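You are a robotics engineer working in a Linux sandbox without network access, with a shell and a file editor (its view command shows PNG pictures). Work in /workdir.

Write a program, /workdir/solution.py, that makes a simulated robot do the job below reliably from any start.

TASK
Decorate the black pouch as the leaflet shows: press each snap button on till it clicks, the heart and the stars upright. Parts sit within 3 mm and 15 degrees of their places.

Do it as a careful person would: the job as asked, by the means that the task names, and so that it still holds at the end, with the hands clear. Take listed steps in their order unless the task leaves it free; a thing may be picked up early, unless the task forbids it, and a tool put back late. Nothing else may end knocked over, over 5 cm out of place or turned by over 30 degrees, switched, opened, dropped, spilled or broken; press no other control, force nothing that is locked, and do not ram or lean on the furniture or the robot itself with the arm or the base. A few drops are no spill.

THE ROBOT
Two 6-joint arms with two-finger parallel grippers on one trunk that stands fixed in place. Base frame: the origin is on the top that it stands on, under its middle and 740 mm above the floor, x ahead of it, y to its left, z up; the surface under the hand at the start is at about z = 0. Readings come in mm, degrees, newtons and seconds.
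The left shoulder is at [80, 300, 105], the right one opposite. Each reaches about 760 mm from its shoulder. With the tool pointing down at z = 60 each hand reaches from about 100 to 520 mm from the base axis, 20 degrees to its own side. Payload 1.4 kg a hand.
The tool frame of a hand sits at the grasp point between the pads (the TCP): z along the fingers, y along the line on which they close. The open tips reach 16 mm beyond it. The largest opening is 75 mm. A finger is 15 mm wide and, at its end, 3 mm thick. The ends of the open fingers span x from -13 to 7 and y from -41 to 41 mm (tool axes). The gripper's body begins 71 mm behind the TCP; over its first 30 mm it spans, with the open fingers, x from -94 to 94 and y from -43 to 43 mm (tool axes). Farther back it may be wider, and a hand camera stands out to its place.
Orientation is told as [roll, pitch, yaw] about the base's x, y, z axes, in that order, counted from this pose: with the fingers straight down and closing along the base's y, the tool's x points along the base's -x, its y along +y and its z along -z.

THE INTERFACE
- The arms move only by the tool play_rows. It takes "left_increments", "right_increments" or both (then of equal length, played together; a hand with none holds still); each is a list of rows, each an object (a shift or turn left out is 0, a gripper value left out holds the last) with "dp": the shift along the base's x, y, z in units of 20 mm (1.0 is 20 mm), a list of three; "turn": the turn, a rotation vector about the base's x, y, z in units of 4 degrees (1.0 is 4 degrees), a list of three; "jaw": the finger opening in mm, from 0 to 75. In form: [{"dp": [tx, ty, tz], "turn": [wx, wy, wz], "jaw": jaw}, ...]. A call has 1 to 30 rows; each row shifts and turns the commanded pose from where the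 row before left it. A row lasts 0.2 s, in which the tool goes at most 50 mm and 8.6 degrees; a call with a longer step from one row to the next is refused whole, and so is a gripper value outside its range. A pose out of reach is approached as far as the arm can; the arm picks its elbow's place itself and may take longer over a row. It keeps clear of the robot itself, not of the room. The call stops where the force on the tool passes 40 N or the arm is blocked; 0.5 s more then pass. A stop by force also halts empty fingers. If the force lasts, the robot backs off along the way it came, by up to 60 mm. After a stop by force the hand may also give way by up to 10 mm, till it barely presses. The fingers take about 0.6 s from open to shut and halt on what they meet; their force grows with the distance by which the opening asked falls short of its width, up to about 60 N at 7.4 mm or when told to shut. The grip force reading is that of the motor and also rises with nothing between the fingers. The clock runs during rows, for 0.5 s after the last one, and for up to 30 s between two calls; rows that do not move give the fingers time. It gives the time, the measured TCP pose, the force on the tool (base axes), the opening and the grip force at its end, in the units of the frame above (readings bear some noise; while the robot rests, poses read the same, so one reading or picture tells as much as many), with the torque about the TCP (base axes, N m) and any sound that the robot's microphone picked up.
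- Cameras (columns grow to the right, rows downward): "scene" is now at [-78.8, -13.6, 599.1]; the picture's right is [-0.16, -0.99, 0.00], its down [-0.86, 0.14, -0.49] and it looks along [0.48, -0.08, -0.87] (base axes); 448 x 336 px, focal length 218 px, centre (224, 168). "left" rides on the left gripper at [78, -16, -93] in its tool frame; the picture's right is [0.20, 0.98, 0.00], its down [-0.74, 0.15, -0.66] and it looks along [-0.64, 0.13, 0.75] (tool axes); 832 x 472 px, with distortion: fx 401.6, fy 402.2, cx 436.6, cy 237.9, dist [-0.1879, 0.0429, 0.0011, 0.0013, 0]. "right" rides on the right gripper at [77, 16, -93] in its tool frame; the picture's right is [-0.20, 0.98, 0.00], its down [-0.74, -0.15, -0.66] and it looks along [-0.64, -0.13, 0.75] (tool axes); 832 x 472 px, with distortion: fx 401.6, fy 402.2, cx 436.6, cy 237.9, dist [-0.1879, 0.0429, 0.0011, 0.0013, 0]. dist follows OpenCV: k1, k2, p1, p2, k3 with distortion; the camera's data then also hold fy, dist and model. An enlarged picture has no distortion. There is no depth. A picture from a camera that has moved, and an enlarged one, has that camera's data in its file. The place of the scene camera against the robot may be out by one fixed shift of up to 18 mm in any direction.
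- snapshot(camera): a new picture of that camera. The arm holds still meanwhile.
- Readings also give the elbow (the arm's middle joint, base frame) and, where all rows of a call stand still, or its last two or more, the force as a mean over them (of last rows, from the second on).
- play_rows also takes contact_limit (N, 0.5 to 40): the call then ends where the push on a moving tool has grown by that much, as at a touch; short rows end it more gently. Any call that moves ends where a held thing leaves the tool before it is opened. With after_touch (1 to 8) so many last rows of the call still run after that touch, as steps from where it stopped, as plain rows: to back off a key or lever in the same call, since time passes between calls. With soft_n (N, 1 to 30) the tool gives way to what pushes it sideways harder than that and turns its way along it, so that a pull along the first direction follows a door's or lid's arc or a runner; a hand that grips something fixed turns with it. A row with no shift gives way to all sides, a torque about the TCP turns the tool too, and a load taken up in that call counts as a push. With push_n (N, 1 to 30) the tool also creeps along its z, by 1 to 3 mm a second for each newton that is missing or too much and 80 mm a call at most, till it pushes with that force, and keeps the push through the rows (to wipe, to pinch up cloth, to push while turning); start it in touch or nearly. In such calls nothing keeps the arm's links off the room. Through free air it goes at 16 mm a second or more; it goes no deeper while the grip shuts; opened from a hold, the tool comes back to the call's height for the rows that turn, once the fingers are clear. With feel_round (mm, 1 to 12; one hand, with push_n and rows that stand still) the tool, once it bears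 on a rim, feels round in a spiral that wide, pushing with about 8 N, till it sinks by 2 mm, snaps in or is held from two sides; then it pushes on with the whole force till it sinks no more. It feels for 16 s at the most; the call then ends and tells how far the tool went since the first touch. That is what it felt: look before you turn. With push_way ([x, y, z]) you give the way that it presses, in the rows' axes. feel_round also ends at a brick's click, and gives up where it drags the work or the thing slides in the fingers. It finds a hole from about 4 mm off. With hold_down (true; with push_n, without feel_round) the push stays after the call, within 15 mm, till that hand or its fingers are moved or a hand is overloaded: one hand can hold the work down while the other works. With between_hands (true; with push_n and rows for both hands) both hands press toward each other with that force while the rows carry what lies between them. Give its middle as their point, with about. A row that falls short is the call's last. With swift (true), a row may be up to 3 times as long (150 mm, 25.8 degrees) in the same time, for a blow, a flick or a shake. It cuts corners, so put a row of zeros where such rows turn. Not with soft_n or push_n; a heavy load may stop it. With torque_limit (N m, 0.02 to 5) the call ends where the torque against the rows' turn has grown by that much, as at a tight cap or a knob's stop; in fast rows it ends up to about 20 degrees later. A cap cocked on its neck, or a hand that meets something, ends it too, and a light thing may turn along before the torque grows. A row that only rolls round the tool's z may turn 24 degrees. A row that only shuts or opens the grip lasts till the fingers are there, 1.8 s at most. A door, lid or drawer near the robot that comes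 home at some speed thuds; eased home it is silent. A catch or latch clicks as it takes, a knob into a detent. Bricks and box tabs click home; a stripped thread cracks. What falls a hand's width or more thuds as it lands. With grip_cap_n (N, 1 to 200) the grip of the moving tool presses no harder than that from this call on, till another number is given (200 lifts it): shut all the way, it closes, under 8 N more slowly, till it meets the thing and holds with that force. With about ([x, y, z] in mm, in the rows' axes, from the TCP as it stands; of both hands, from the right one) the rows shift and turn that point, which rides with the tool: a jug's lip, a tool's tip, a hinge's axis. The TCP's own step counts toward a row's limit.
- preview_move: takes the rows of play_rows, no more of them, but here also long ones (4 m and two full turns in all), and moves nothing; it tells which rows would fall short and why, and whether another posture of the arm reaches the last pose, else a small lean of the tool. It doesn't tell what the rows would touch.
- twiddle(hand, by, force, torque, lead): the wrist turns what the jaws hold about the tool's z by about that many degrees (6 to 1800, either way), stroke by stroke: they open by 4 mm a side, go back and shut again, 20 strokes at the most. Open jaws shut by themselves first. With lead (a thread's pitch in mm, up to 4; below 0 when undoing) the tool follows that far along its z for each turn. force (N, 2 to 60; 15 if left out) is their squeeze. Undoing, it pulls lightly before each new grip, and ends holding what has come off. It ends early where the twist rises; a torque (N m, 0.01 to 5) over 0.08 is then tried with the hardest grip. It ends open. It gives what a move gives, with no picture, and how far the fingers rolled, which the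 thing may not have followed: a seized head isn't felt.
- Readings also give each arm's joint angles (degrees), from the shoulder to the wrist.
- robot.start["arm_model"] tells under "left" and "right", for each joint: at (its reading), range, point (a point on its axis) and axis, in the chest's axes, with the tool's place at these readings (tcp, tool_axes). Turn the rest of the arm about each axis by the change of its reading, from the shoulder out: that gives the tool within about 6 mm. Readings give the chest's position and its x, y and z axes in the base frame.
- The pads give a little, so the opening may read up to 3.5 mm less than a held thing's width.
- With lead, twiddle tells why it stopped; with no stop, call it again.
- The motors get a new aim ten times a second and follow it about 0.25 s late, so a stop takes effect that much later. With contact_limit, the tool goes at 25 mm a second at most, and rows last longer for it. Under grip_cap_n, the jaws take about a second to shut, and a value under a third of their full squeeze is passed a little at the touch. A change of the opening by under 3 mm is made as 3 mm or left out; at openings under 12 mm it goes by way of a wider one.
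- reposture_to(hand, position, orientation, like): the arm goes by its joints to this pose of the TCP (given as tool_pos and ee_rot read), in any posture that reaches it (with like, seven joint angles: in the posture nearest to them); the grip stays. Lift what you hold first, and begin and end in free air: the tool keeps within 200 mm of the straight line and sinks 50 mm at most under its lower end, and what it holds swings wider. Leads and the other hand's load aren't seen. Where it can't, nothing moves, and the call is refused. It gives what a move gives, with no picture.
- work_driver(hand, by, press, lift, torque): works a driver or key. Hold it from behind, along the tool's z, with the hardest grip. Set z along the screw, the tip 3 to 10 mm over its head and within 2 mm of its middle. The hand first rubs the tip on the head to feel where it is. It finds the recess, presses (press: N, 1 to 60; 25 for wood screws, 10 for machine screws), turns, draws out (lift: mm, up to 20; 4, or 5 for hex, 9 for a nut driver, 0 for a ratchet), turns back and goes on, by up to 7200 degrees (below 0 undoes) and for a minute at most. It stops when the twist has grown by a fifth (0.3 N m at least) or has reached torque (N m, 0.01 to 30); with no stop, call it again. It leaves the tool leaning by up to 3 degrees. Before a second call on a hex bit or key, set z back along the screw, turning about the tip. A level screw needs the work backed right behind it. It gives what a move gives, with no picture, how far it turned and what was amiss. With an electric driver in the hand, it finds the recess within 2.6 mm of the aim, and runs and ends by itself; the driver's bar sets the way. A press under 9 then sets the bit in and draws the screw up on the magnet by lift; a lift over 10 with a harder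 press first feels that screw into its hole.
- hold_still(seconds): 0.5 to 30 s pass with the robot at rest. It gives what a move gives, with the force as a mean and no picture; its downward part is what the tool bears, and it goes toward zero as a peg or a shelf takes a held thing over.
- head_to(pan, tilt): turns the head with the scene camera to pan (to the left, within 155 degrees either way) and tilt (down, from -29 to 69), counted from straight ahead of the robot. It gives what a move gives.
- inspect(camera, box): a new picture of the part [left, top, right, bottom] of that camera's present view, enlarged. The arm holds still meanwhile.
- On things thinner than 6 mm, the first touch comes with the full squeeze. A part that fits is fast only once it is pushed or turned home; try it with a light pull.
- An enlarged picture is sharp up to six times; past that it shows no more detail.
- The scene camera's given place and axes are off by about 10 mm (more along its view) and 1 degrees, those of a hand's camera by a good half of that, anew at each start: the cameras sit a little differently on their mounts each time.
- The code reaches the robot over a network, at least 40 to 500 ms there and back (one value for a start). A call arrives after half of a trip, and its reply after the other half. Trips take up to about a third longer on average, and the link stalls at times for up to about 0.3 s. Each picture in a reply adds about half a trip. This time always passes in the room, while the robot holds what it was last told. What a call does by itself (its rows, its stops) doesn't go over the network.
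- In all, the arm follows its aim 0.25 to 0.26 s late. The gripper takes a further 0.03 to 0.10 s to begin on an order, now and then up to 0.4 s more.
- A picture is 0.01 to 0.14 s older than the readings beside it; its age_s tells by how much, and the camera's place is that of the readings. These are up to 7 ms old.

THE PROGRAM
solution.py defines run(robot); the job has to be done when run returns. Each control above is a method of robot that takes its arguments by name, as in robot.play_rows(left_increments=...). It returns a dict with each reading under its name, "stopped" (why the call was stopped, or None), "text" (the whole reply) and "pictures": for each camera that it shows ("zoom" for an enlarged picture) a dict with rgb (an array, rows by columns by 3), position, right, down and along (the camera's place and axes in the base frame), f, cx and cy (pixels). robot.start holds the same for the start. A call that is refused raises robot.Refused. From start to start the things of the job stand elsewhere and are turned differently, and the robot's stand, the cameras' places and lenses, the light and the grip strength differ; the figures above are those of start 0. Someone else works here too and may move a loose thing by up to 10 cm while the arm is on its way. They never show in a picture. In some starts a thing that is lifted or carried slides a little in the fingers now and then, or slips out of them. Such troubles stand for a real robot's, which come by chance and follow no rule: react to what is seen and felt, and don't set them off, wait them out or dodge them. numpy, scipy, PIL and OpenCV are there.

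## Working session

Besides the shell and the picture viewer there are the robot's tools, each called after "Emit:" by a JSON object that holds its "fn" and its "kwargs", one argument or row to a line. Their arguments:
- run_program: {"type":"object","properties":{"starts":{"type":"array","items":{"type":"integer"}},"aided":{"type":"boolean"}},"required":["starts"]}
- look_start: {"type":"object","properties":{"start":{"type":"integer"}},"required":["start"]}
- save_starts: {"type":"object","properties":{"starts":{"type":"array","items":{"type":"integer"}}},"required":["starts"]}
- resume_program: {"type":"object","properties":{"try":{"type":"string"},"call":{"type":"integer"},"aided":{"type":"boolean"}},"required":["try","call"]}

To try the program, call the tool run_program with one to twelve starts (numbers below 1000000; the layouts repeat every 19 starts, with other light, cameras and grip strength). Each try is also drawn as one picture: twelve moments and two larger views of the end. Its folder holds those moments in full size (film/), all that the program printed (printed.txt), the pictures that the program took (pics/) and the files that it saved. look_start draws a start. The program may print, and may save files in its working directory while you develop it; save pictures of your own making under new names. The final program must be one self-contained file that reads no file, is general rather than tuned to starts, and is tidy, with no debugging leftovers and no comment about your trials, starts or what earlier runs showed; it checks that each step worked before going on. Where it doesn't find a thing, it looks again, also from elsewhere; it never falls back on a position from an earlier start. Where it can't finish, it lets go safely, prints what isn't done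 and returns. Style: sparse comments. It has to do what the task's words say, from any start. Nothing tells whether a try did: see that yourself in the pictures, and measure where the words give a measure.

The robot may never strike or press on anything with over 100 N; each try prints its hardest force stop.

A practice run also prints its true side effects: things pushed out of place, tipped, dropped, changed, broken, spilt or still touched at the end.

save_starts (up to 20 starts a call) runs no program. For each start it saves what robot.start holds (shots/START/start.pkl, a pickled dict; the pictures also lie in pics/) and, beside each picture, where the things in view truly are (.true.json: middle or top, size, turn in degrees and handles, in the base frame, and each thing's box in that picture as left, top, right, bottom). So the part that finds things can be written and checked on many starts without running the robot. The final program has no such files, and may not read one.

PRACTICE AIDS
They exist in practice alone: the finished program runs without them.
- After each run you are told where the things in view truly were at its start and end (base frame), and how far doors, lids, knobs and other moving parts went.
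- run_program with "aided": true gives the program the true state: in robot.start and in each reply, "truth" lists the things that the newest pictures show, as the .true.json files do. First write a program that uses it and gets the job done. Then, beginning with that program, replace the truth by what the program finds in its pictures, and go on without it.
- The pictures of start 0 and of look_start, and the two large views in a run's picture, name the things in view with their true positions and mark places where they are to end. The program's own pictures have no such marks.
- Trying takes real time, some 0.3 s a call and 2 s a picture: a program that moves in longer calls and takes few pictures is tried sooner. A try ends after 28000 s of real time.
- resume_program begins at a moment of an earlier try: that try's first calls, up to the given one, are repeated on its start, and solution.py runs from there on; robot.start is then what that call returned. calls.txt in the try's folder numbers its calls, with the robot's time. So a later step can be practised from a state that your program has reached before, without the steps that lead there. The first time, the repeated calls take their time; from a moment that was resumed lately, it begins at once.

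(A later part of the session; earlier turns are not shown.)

Emit:
{"fn": "run_program", "kwargs": {
  "starts": [1,2,3,4,6,7,10,17],
  "aided": true
}}

```text
start 1: the program ran to its end; ended at 843 s after 477 calls; force stops 0; side effects: none; picture: runs/021_start1/film.png
truly, at the start (base frame, mm): leather pouch middle [338.0, 126.0, 7.0], turned -178.0 degrees; round snap button middle [167.0, 286.0, 8.0], turned 18.0 degrees; star snap button middle [464.0, 343.0, 6.0], turned 117.0 degrees; round snap button middle [178.0, -242.0, 8.0], turned 53.0 degrees; round snap button middle [416.0, -251.0, 8.0], turned -63.0 degrees; heart snap button middle [186.0, -121.0, 7.0], turned -93.0 degrees; star snap button middle [410.0, -92.0, 6.0], turned 109.0 degrees; spare snap button middle [318.0, 324.0, 17.0], turned -90.0 degrees; button board middle [295.0, 280.0, 6.0], turned -90.0 degrees; button board middle [295.0, -160.0, 6.0], turned -90.0 degrees; suede tassel middle [649.0, -270.0, 305.0], turned -96.0 degrees; suede tassel middle [649.0, -360.0, 305.0], turned -91.0 degrees; suede tassel middle [649.0, -450.0, 305.0], turned -86.0 degrees; leaflet middle [586.0, -1.0, 133.0], turned -88.0 degrees; scrap tray middle [215.0, -665.0, 11.0], turned -90.0 degrees
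truly, at the end (base frame, mm): leather pouch middle [337.0, 128.0, 7.0], turned -179.0 degrees; round snap button middle [305.0, 92.0, 23.0], turned -33.0 degrees; star snap button middle [363.0, 165.0, 21.0], turned 38.0 degrees; round snap button middle [412.0, 145.0, 23.0], turned -9.0 degrees; round snap button middle [261.0, 142.0, 23.0], turned -14.0 degrees; round snap button middle [371.0, 93.0, 23.0], turned -64.0 degrees; round snap button middle [397.0, 115.0, 23.0], turned -142.0 degrees; round snap button middle [278.0, 112.0, 23.0], turned -6.0 degrees; heart snap button middle [337.0, 126.0, 22.0], turned -178.0 degrees; star snap button middle [308.0, 161.0, 21.0], turned -178.0 degrees; round snap button middle [338.0, 85.0, 23.0], turned 49.0 degrees; scrap tray middle [215.0, -665.0, 11.0], turned -90.0 degrees; button board middle [295.0, 280.0, 6.0], turned -90.0 degrees
All ten buttons snapped in.
setbacks [(4, "the orange button doesn't come to rest over its socket")]

start 2: the program ran to its end; ended at 595 s after 444 calls; force stops 0; side effects: none; picture: runs/021_start2/film.png
truly, at the start (base frame, mm): leather pouch middle [255.0, 210.0, 7.0], turned -90.0 degrees; round snap button middle [119.0, 223.0, 8.0], turned -94.0 degrees; star snap button middle [105.0, 458.0, 6.0], turned 108.0 degrees; round snap button middle [360.0, 456.0, 8.0], turned -10.0 degrees; round snap button middle [337.0, 362.0, 8.0], turned 116.0 degrees; round snap button middle [350.0, -108.0, 8.0], turned -175.0 degrees; heart snap button middle [154.0, 15.0, 7.0], turned 6.0 degrees; star snap button middle [143.0, -77.0, 6.0], turned -124.0 degrees; round snap button middle [115.0, 145.0, 8.0], turned 79.0 degrees; leaflet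 middle [520.0, 243.0, 133.0], turned -89.0 degrees; button board middle [245.0, 430.0, 6.0], turned -90.0 degrees; suede tassel middle [599.0, -300.0, 305.0], turned -86.0 degrees; suede tassel middle [599.0, -210.0, 305.0], turned -91.0 degrees; suede tassel middle [599.0, -120.0, 305.0], turned -96.0 degrees; spare snap button middle [268.0, -10.0, 17.0], turned -90.0 degrees; scrap tray middle [165.0, -515.0, 11.0], turned -90.0 degrees
truly, at the end (base frame, mm): leather pouch middle [255.0, 211.0, 7.0], turned -90.0 degrees; star snap button middle [220.0, 184.0, 21.0], turned -18.0 degrees; round snap button middle [240.0, 286.0, 23.0], turned -83.0 degrees; round snap button middle [240.0, 135.0, 23.0], turned 44.0 degrees; round snap button middle [291.0, 244.0, 23.0], turned -132.0 degrees; round snap button middle [270.0, 270.0, 23.0], turned -32.0 degrees; round snap button middle [270.0, 151.0, 23.0], turned 88.0 degrees; heart snap button middle [257.0, 211.0, 22.0], turned -91.0 degrees; star snap button middle [220.0, 240.0, 21.0], turned -18.0 degrees; round snap button middle [298.0, 211.0, 23.0], turned 115.0 degrees; scrap tray middle [165.0, -515.0, 11.0], turned -90.0 degrees; button board middle [245.0, 430.0, 6.0], turned -90.0 degrees
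All ten buttons snapped in.
setbacks []

start 3: the program ran to its end; ended at 763 s after 397 calls; force stops 0; side effects: none; picture: runs/021_start3/film.png
truly, at the start (base frame, mm): leather pouch middle [275.0, 86.0, 7.0], turned 92.0 degrees; round snap button middle [165.0, 152.0, 8.0], turned -20.0 degrees; star snap button middle [272.0, 406.0, 6.0], turned 136.0 degrees; round snap button middle [208.0, 290.0, 8.0], turned -145.0 degrees; round snap button middle [291.0, -55.0, 8.0], turned 101.0 degrees; round snap button middle [426.0, 319.0, 8.0], turned 16.0 degrees; round snap button middle [395.0, -123.0, 8.0], turned 180.0 degrees; round snap button middle [110.0, -171.0, 8.0], turned 87.0 degrees; heart snap button middle [409.0, -229.0, 7.0], turned -153.0 degrees; star snap button middle [193.0, -241.0, 6.0], turned -90.0 degrees; round snap button middle [414.0, 16.0, 8.0], turned -162.0 degrees; spare snap button middle [318.0, 324.0, 17.0], turned -90.0 degrees; button board middle [295.0, 280.0, 6.0], turned -90.0 degrees; spare snap button middle [318.0, -160.0, 17.0], turned -90.0 degrees; button board middle [295.0, -160.0, 6.0], turned -90.0 degrees; suede tassel middle [649.0, -270.0, 305.0], turned -96.0 degrees
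truly, at the end (base frame, mm): leather pouch middle [276.0, 87.0, 7.0], turned 92.0 degrees; round snap button middle [239.0, 119.0, 23.0], turned -54.0 degrees; star snap button middle [309.0, 118.0, 21.0], turned 18.0 degrees; round snap button middle [293.0, 12.0, 23.0], turned -178.0 degrees; round snap button middle [288.0, 163.0, 23.0], turned -165.0 degrees; round snap button middle [241.0, 53.0, 23.0], turned -53.0 degrees; round snap button middle [263.0, 27.0, 23.0], turned -178.0 degrees; round snap button middle [258.0, 146.0, 23.0], turned 0.0 degrees; heart snap button middle [274.0, 87.0, 22.0], turned 87.0 degrees; star snap button middle [310.0, 60.0, 21.0], turned 92.0 degrees; round snap button middle [233.0, 86.0, 23.0], turned -105.0 degrees; scrap tray middle [215.0, -665.0, 11.0], turned -90.0 degrees; button board middle [295.0, 280.0, 6.0], turned -90.0 degrees; spare snap button middle [318.0, 324.0, 17.0], turned -90.0 degrees
All ten buttons snapped in.
setbacks []

start 4: the program ran to its end; ended at 575 s after 391 calls; force stops 0; side effects: none; picture: runs/021_start4/film.png
truly, at the start (base frame, mm): leather pouch middle [305.0, 160.0, 7.0], turned -90.0 degrees; star snap button middle [423.0, 239.0, 6.0], turned 178.0 degrees; round snap button middle [392.0, 400.0, 8.0], turned 75.0 degrees; round snap button middle [414.0, 295.0, 8.0], turned 15.0 degrees; button board middle [295.0, 380.0, 6.0], turned -90.0 degrees; spare snap button middle [318.0, 424.0, 17.0], turned -90.0 degrees; leaflet middle [566.0, 135.0, 133.0], turned -94.0 degrees; button board middle [295.0, -60.0, 6.0], turned -90.0 degrees; suede tassel middle [649.0, -260.0, 305.0], turned -91.0 degrees; suede tassel middle [649.0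, -350.0, 305.0], turned -86.0 degrees; suede tassel middle [649.0, -170.0, 305.0], turned -96.0 degrees; scrap tray middle [215.0, -565.0, 11.0], turned -90.0 degrees
truly, at the end (base frame, mm): leather pouch middle [305.0, 159.0, 7.0], turned -90.0 degrees; round snap button middle [341.0, 126.0, 23.0], turned 27.0 degrees; star snap button middle [272.0, 131.0, 21.0], turned -90.0 degrees; round snap button middle [291.0, 235.0, 23.0], turned -117.0 degrees; round snap button middle [290.0, 84.0, 23.0], turned 58.0 degrees; round snap button middle [341.0, 192.0, 23.0], turned -91.0 degrees; round snap button middle [320.0, 219.0, 23.0], turned -48.0 degrees; round snap button middle [320.0, 99.0, 23.0], turned 120.0 degrees; heart snap button middle [307.0, 159.0, 22.0], turned -90.0 degrees; star snap button middle [269.0, 188.0, 21.0], turned 55.0 degrees; round snap button middle [348.0, 159.0, 23.0], turned 83.0 degrees; button board middle [295.0, 380.0, 6.0], turned -90.0 degrees
All ten buttons snapped in.
setbacks []

start 6: the program ran to its end; ended at 574 s after 291 calls; force stops 0; side effects: none; picture: runs/021_start6/film.png
truly, at the start (base frame, mm): leather pouch middle [346.0, 88.0, 7.0], turned -95.0 degrees; round snap button middle [149.0, 209.0, 8.0], turned -162.0 degrees; star snap button middle [387.0, 399.0, 6.0], turned 74.0 degrees; round snap button middle [401.0, 307.0, 8.0], turned 105.0 degrees; round snap button middle [170.0, -71.0, 8.0], turned -4.0 degrees; round snap button middle [122.0, -18.0, 8.0], turned 62.0 degrees; heart snap button middle [463.0, -141.0, 7.0], turned 111.0 degrees; star snap button middle [201.0, 183.0, 6.0], turned 153.0 degrees; round snap button middle [216.0, -116.0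, 8.0], turned -45.0 degrees; spare snap button middle [318.0, 374.0, 17.0], turned -90.0 degrees; button board middle [295.0, 330.0, 6.0], turned -90.0 degrees; leaflet middle [557.0, 131.0, 133.0], turned -95.0 degrees; spare snap button middle [318.0, -110.0, 17.0], turned -90.0 degrees; button board middle [295.0, -110.0, 6.0], turned -90.0 degrees; suede tassel middle [649.0, -310.0, 305.0], turned -91.0 degrees; suede tassel middle [649.0, -220.0, 305.0], turned -96.0 degrees
truly, at the end (base frame, mm): leather pouch middle [346.0, 88.0, 7.0], turned -95.0 degrees; star snap button middle [387.0, 399.0, 6.0], turned 74.0 degrees; round snap button middle [139.0, 332.0, 8.0], turned -70.0 degrees; round snap button middle [215.0, 413.0, 8.0], turned -93.0 degrees; round snap button middle [170.0, -71.0, 8.0], turned -4.0 degrees; round snap button middle [122.0, -18.0, 8.0], turned 62.0 degrees; heart snap button middle [463.0, -141.0, 7.0], turned 111.0 degrees; round snap button middle [216.0, -116.0, 8.0], turned -45.0 degrees; button board middle [295.0, 330.0, 6.0], turned -90.0 degrees; spare snap button middle [318.0, 374.0, 17.0], turned -90.0 degrees
Stopped: the right camera doesn't show the fingertips clearly.
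Not done: the heart button is not on.
Not done: the star button is not on.
Not done: the star button is not on.
Not done: the red button is not on.
Not done: the orange button is not on.
Not done: the yellow button is not on.
Not done: the green button is not on.
Not done: the teal button is not on.
Not done: the blue button is not on.
Not done: the purple button is not on.
setbacks [(0, "the right camera doesn't show the fingertips clearly"), (0, "the right camera doesn't show the fingertips clearly"), (0, "the right camera doesn't show the fingertips clearly"), (0, "the right camera doesn't show the fingertips clearly"), (0, "the right camera doesn't show the fingertips clearly"), (0, "the right camera doesn't show the fingertips clearly"), (0, "the right camera doesn't show the fingertips clearly"), (0, "the right camera doesn't show the fingertips clearly"), (0, "the right camera doesn't show the fingertips clearly"), (0, "the right camera doesn't show the fingertips clearly"), (0, "the right camera doesn't show the fingertips clearly"), (0, "the right camera doesn't show the fingertips clearly")]

start 7: the program ran to its end; ended at 1109 s after 672 calls; force stops 1, the hardest at 45 N; side effects: none; picture: runs/021_start7/film.png
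truly, at the start (base frame, mm): leather pouch middle [305.0, 160.0, 7.0], turned -90.0 degrees; round snap button middle [376.0, 304.0, 8.0], turned 40.0 degrees; star snap button middle [272.0, 295.0, 12.0], turned 5.0 degrees; round snap button middle [184.0, 479.0, 8.0], turned -67.0 degrees; round snap button middle [407.0, 109.0, 8.0], turned 107.0 degrees; round snap button middle [444.0, 242.0, 8.0], turned -115.0 degrees; round snap button middle [407.0, -103.0, 8.0], turned 111.0 degrees; heart snap button middle [473.0, -142.0, 7.0], turned 113.0 degrees; star snap button middle [182.0, 109.0, 6.0], turned -131.0 degrees; round snap button middle [375.0, -190.0, 8.0], turned 114.0 degrees; button board middle [287.0, 381.0, 6.0], turned -86.0 degrees; leaflet middle [587.0, 115.0, 133.0], turned -90.0 degrees; spare snap button middle [318.0, -60.0, 17.0], turned -90.0 degrees; button board middle [295.0, -60.0, 6.0], turned -90.0 degrees; suede tassel middle [649.0, -170.0, 305.0], turned -96.0 degrees
truly, at the end (base frame, mm): leather pouch middle [305.0, 159.0, 7.0], turned -90.0 degrees; round snap button middle [376.0, 304.0, 8.0], turned 40.0 degrees; star snap button middle [156.0, 26.0, 6.0], turned -160.0 degrees; round snap button middle [407.0, 109.0, 8.0], turned 107.0 degrees; round snap button middle [444.0, 242.0, 8.0], turned -115.0 degrees; round snap button middle [407.0, -103.0, 8.0], turned 111.0 degrees; heart snap button middle [307.0, 159.0, 22.0], turned -89.0 degrees; star snap button middle [182.0, 109.0, 6.0], turned -131.0 degrees; round snap button middle [375.0, -190.0, 8.0], turned 114.0 degrees; button board middle [287.0, 381.0, 6.0], turned -86.0 degrees
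Stopped: the star button doesn't go on.
Not done: the star button is not on.
Not done: the star button is not on.
Not done: the red button is not on.
Not done: the orange button is not on.
Not done: the yellow button is not on.
Not done: the green button is not on.
Not done: the teal button is not on.
Not done: the blue button is not on.
Not done: the purple button is not on.
setbacks [(0, "the fingers didn't shut on the heart button"), (1, "the star button isn't where it was"), (1, 's are from after the stop); the commanded pose is now the measured one'), (1, "the star button doesn't go on"), (1, "the star button doesn't go on"), (1, "the star button doesn't go on"), (1, "the star button doesn't go on"), (1, "the star button doesn't go on"), (1, "the star button doesn't go on"), (1, "the star button doesn't go on"), (1, "the star button doesn't go on"), (1, "the star button doesn't go on")]

start 10: the program ran to its end; ended at 807 s after 501 calls; force stops 0; side effects: none; picture: runs/021_start10/film.png
truly, at the start (base frame, mm): leather pouch middle [328.0, -41.0, 7.0], turned 180.0 degrees; round snap button middle [264.0, 67.0, 8.0], turned 20.0 degrees; star snap button middle [166.0, -20.0, 6.0], turned -131.0 degrees; round snap button middle [334.0, 292.0, 8.0], turned -145.0 degrees; round snap button middle [403.0, 112.0, 8.0], turned -152.0 degrees; round snap button middle [424.0, 223.0, 8.0], turned -19.0 degrees; round snap button middle [154.0, 54.0, 8.0], turned -154.0 degrees; round snap button middle [398.0, -325.0, 8.0], turned -41.0 degrees; heart snap button middle [369.0, -144.0, 7.0], turned -123.0 degrees; star snap button middle [275.0, -148.0, 6.0], turned -8.0 degrees; round snap button middle [149.0, -191.0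, 8.0], turned 165.0 degrees; spare snap button middle [318.0, -260.0, 17.0], turned -90.0 degrees; spare snap button middle [318.0, 224.0, 17.0], turned -90.0 degrees; button board middle [295.0, -260.0, 6.0], turned -90.0 degrees; button board middle [295.0, 180.0, 6.0], turned -90.0 degrees; suede tassel middle [649.0, -370.0, 305.0], turned -96.0 degrees
truly, at the end (base frame, mm): leather pouch middle [330.0, -42.0, 7.0], turned 179.0 degrees; round snap button middle [296.0, -78.0, 23.0], turned -15.0 degrees; star snap button middle [303.0, -8.0, 21.0], turned -107.0 degrees; round snap button middle [405.0, -29.0, 23.0], turned 35.0 degrees; round snap button middle [254.0, -27.0, 23.0], turned -116.0 degrees; round snap button middle [362.0, -79.0, 23.0], turned 158.0 degrees; round snap button middle [389.0, -58.0, 23.0], turned -176.0 degrees; round snap button middle [270.0, -57.0, 23.0], turned 11.0 degrees; heart snap button middle [330.0, -44.0, 22.0], turned -180.0 degrees; star snap button middle [359.0, -7.0, 21.0], turned -36.0 degrees; round snap button middle [329.0, -85.0, 23.0], turned -177.0 degrees; button board middle [295.0, -260.0, 6.0], turned -90.0 degrees; spare snap button middle [318.0, -260.0, 17.0], turned -90.0 degrees; scrap tray middle [215.0, -765.0, 11.0], turned -90.0 degrees; button board middle [295.0, 180.0, 6.0], turned -90.0 degrees
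All ten buttons snapped in.
setbacks []

start 17: the program ran to its end; ended at 704 s after 436 calls; force stops 0; side effects: none; picture: runs/021_start17/film.png
truly, at the start (base frame, mm): leather pouch middle [315.0, -95.0, 7.0], turned -45.0 degrees; round snap button middle [86.0, -82.0, 8.0], turned 136.0 degrees; round snap button middle [101.0, 162.0, 8.0], turned -99.0 degrees; round snap button middle [410.0, -38.0, 8.0], turned -108.0 degrees; round snap button middle [448.0, -89.0, 8.0], turned 19.0 degrees; heart snap button middle [419.0, -343.0, 7.0], turned -4.0 degrees; star snap button middle [467.0, -146.0, 6.0], turned -156.0 degrees; button board middle [463.0, -258.0, 6.0], turned -45.0 degrees; spare snap button middle [479.0, -242.0, 17.0], turned -45.0 degrees; spare snap button middle [137.0, 100.0, 17.0], turned -45.0 degrees; button board middle [152.0, 53.0, 6.0], turned -45.0 degrees; leaflet middle [532.0, 57.0, 133.0], turned -38.0 degrees
truly, at the end (base frame, mm): leather pouch middle [316.0, -94.0, 7.0], turned -45.0 degrees; round snap button middle [365.0, -92.0, 23.0], turned -89.0 degrees; star snap button middle [271.0, -98.0, 21.0], turned 29.0 degrees; round snap button middle [252.0, -52.0, 23.0], turned 44.0 degrees; round snap button middle [359.0, -158.0, 23.0], turned -145.0 degrees; round snap button middle [318.0, -46.0, 23.0], turned -154.0 degrees; round snap button middle [284.0, -42.0, 23.0], turned 117.0 degrees; round snap button middle [369.0, -126.0, 23.0], turned 119.0 degrees; heart snap button middle [318.0, -93.0, 22.0], turned -47.0 degrees; star snap button middle [313.0, -139.0, 21.0], turned -117.0 degrees; round snap button middle [346.0, -64.0, 23.0], turned -162.0 degrees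; spare snap button middle [137.0, 100.0, 17.0], turned -45.0 degrees; button board middle [152.0, 53.0, 6.0], turned -45.0 degrees; leaflet middle [532.0, 57.0, 133.0], turned -38.0 degrees
All ten buttons snapped in.
setbacks [(9, 'the right arm fell short of a pose'), (9, 'the right arm fell short of a pose'), (9, 'the right arm fell short of a pose')]
```

```bash
cd /workdir; ls; wc -l src/*; ls runs | tail -30
```

```text
dev
pics
runs
shots
solution.py
src
start0
  259 src/a_geom.py
   68 src/c_finger.py
  265 src/d_button.py
  165 src/e_pouch.py
  142 src/f_room.py
  307 src/g_arm.py
   80 src/h_plan.py
  647 src/i_job.py
 1933 total
007_start5
008_start10
008_start5
009_start5
010_start15
010_start9
011_start5
012_start5
013_start5
014_start5
015_start9
016_start5
017_start0
017_start11
017_start17
017_start7
018_start0
019_start0
019_start11
019_start9
020_start5
020_start9
021_start1
021_start10
021_start17
021_start2
021_start3
021_start4
021_start6
021_start7
```

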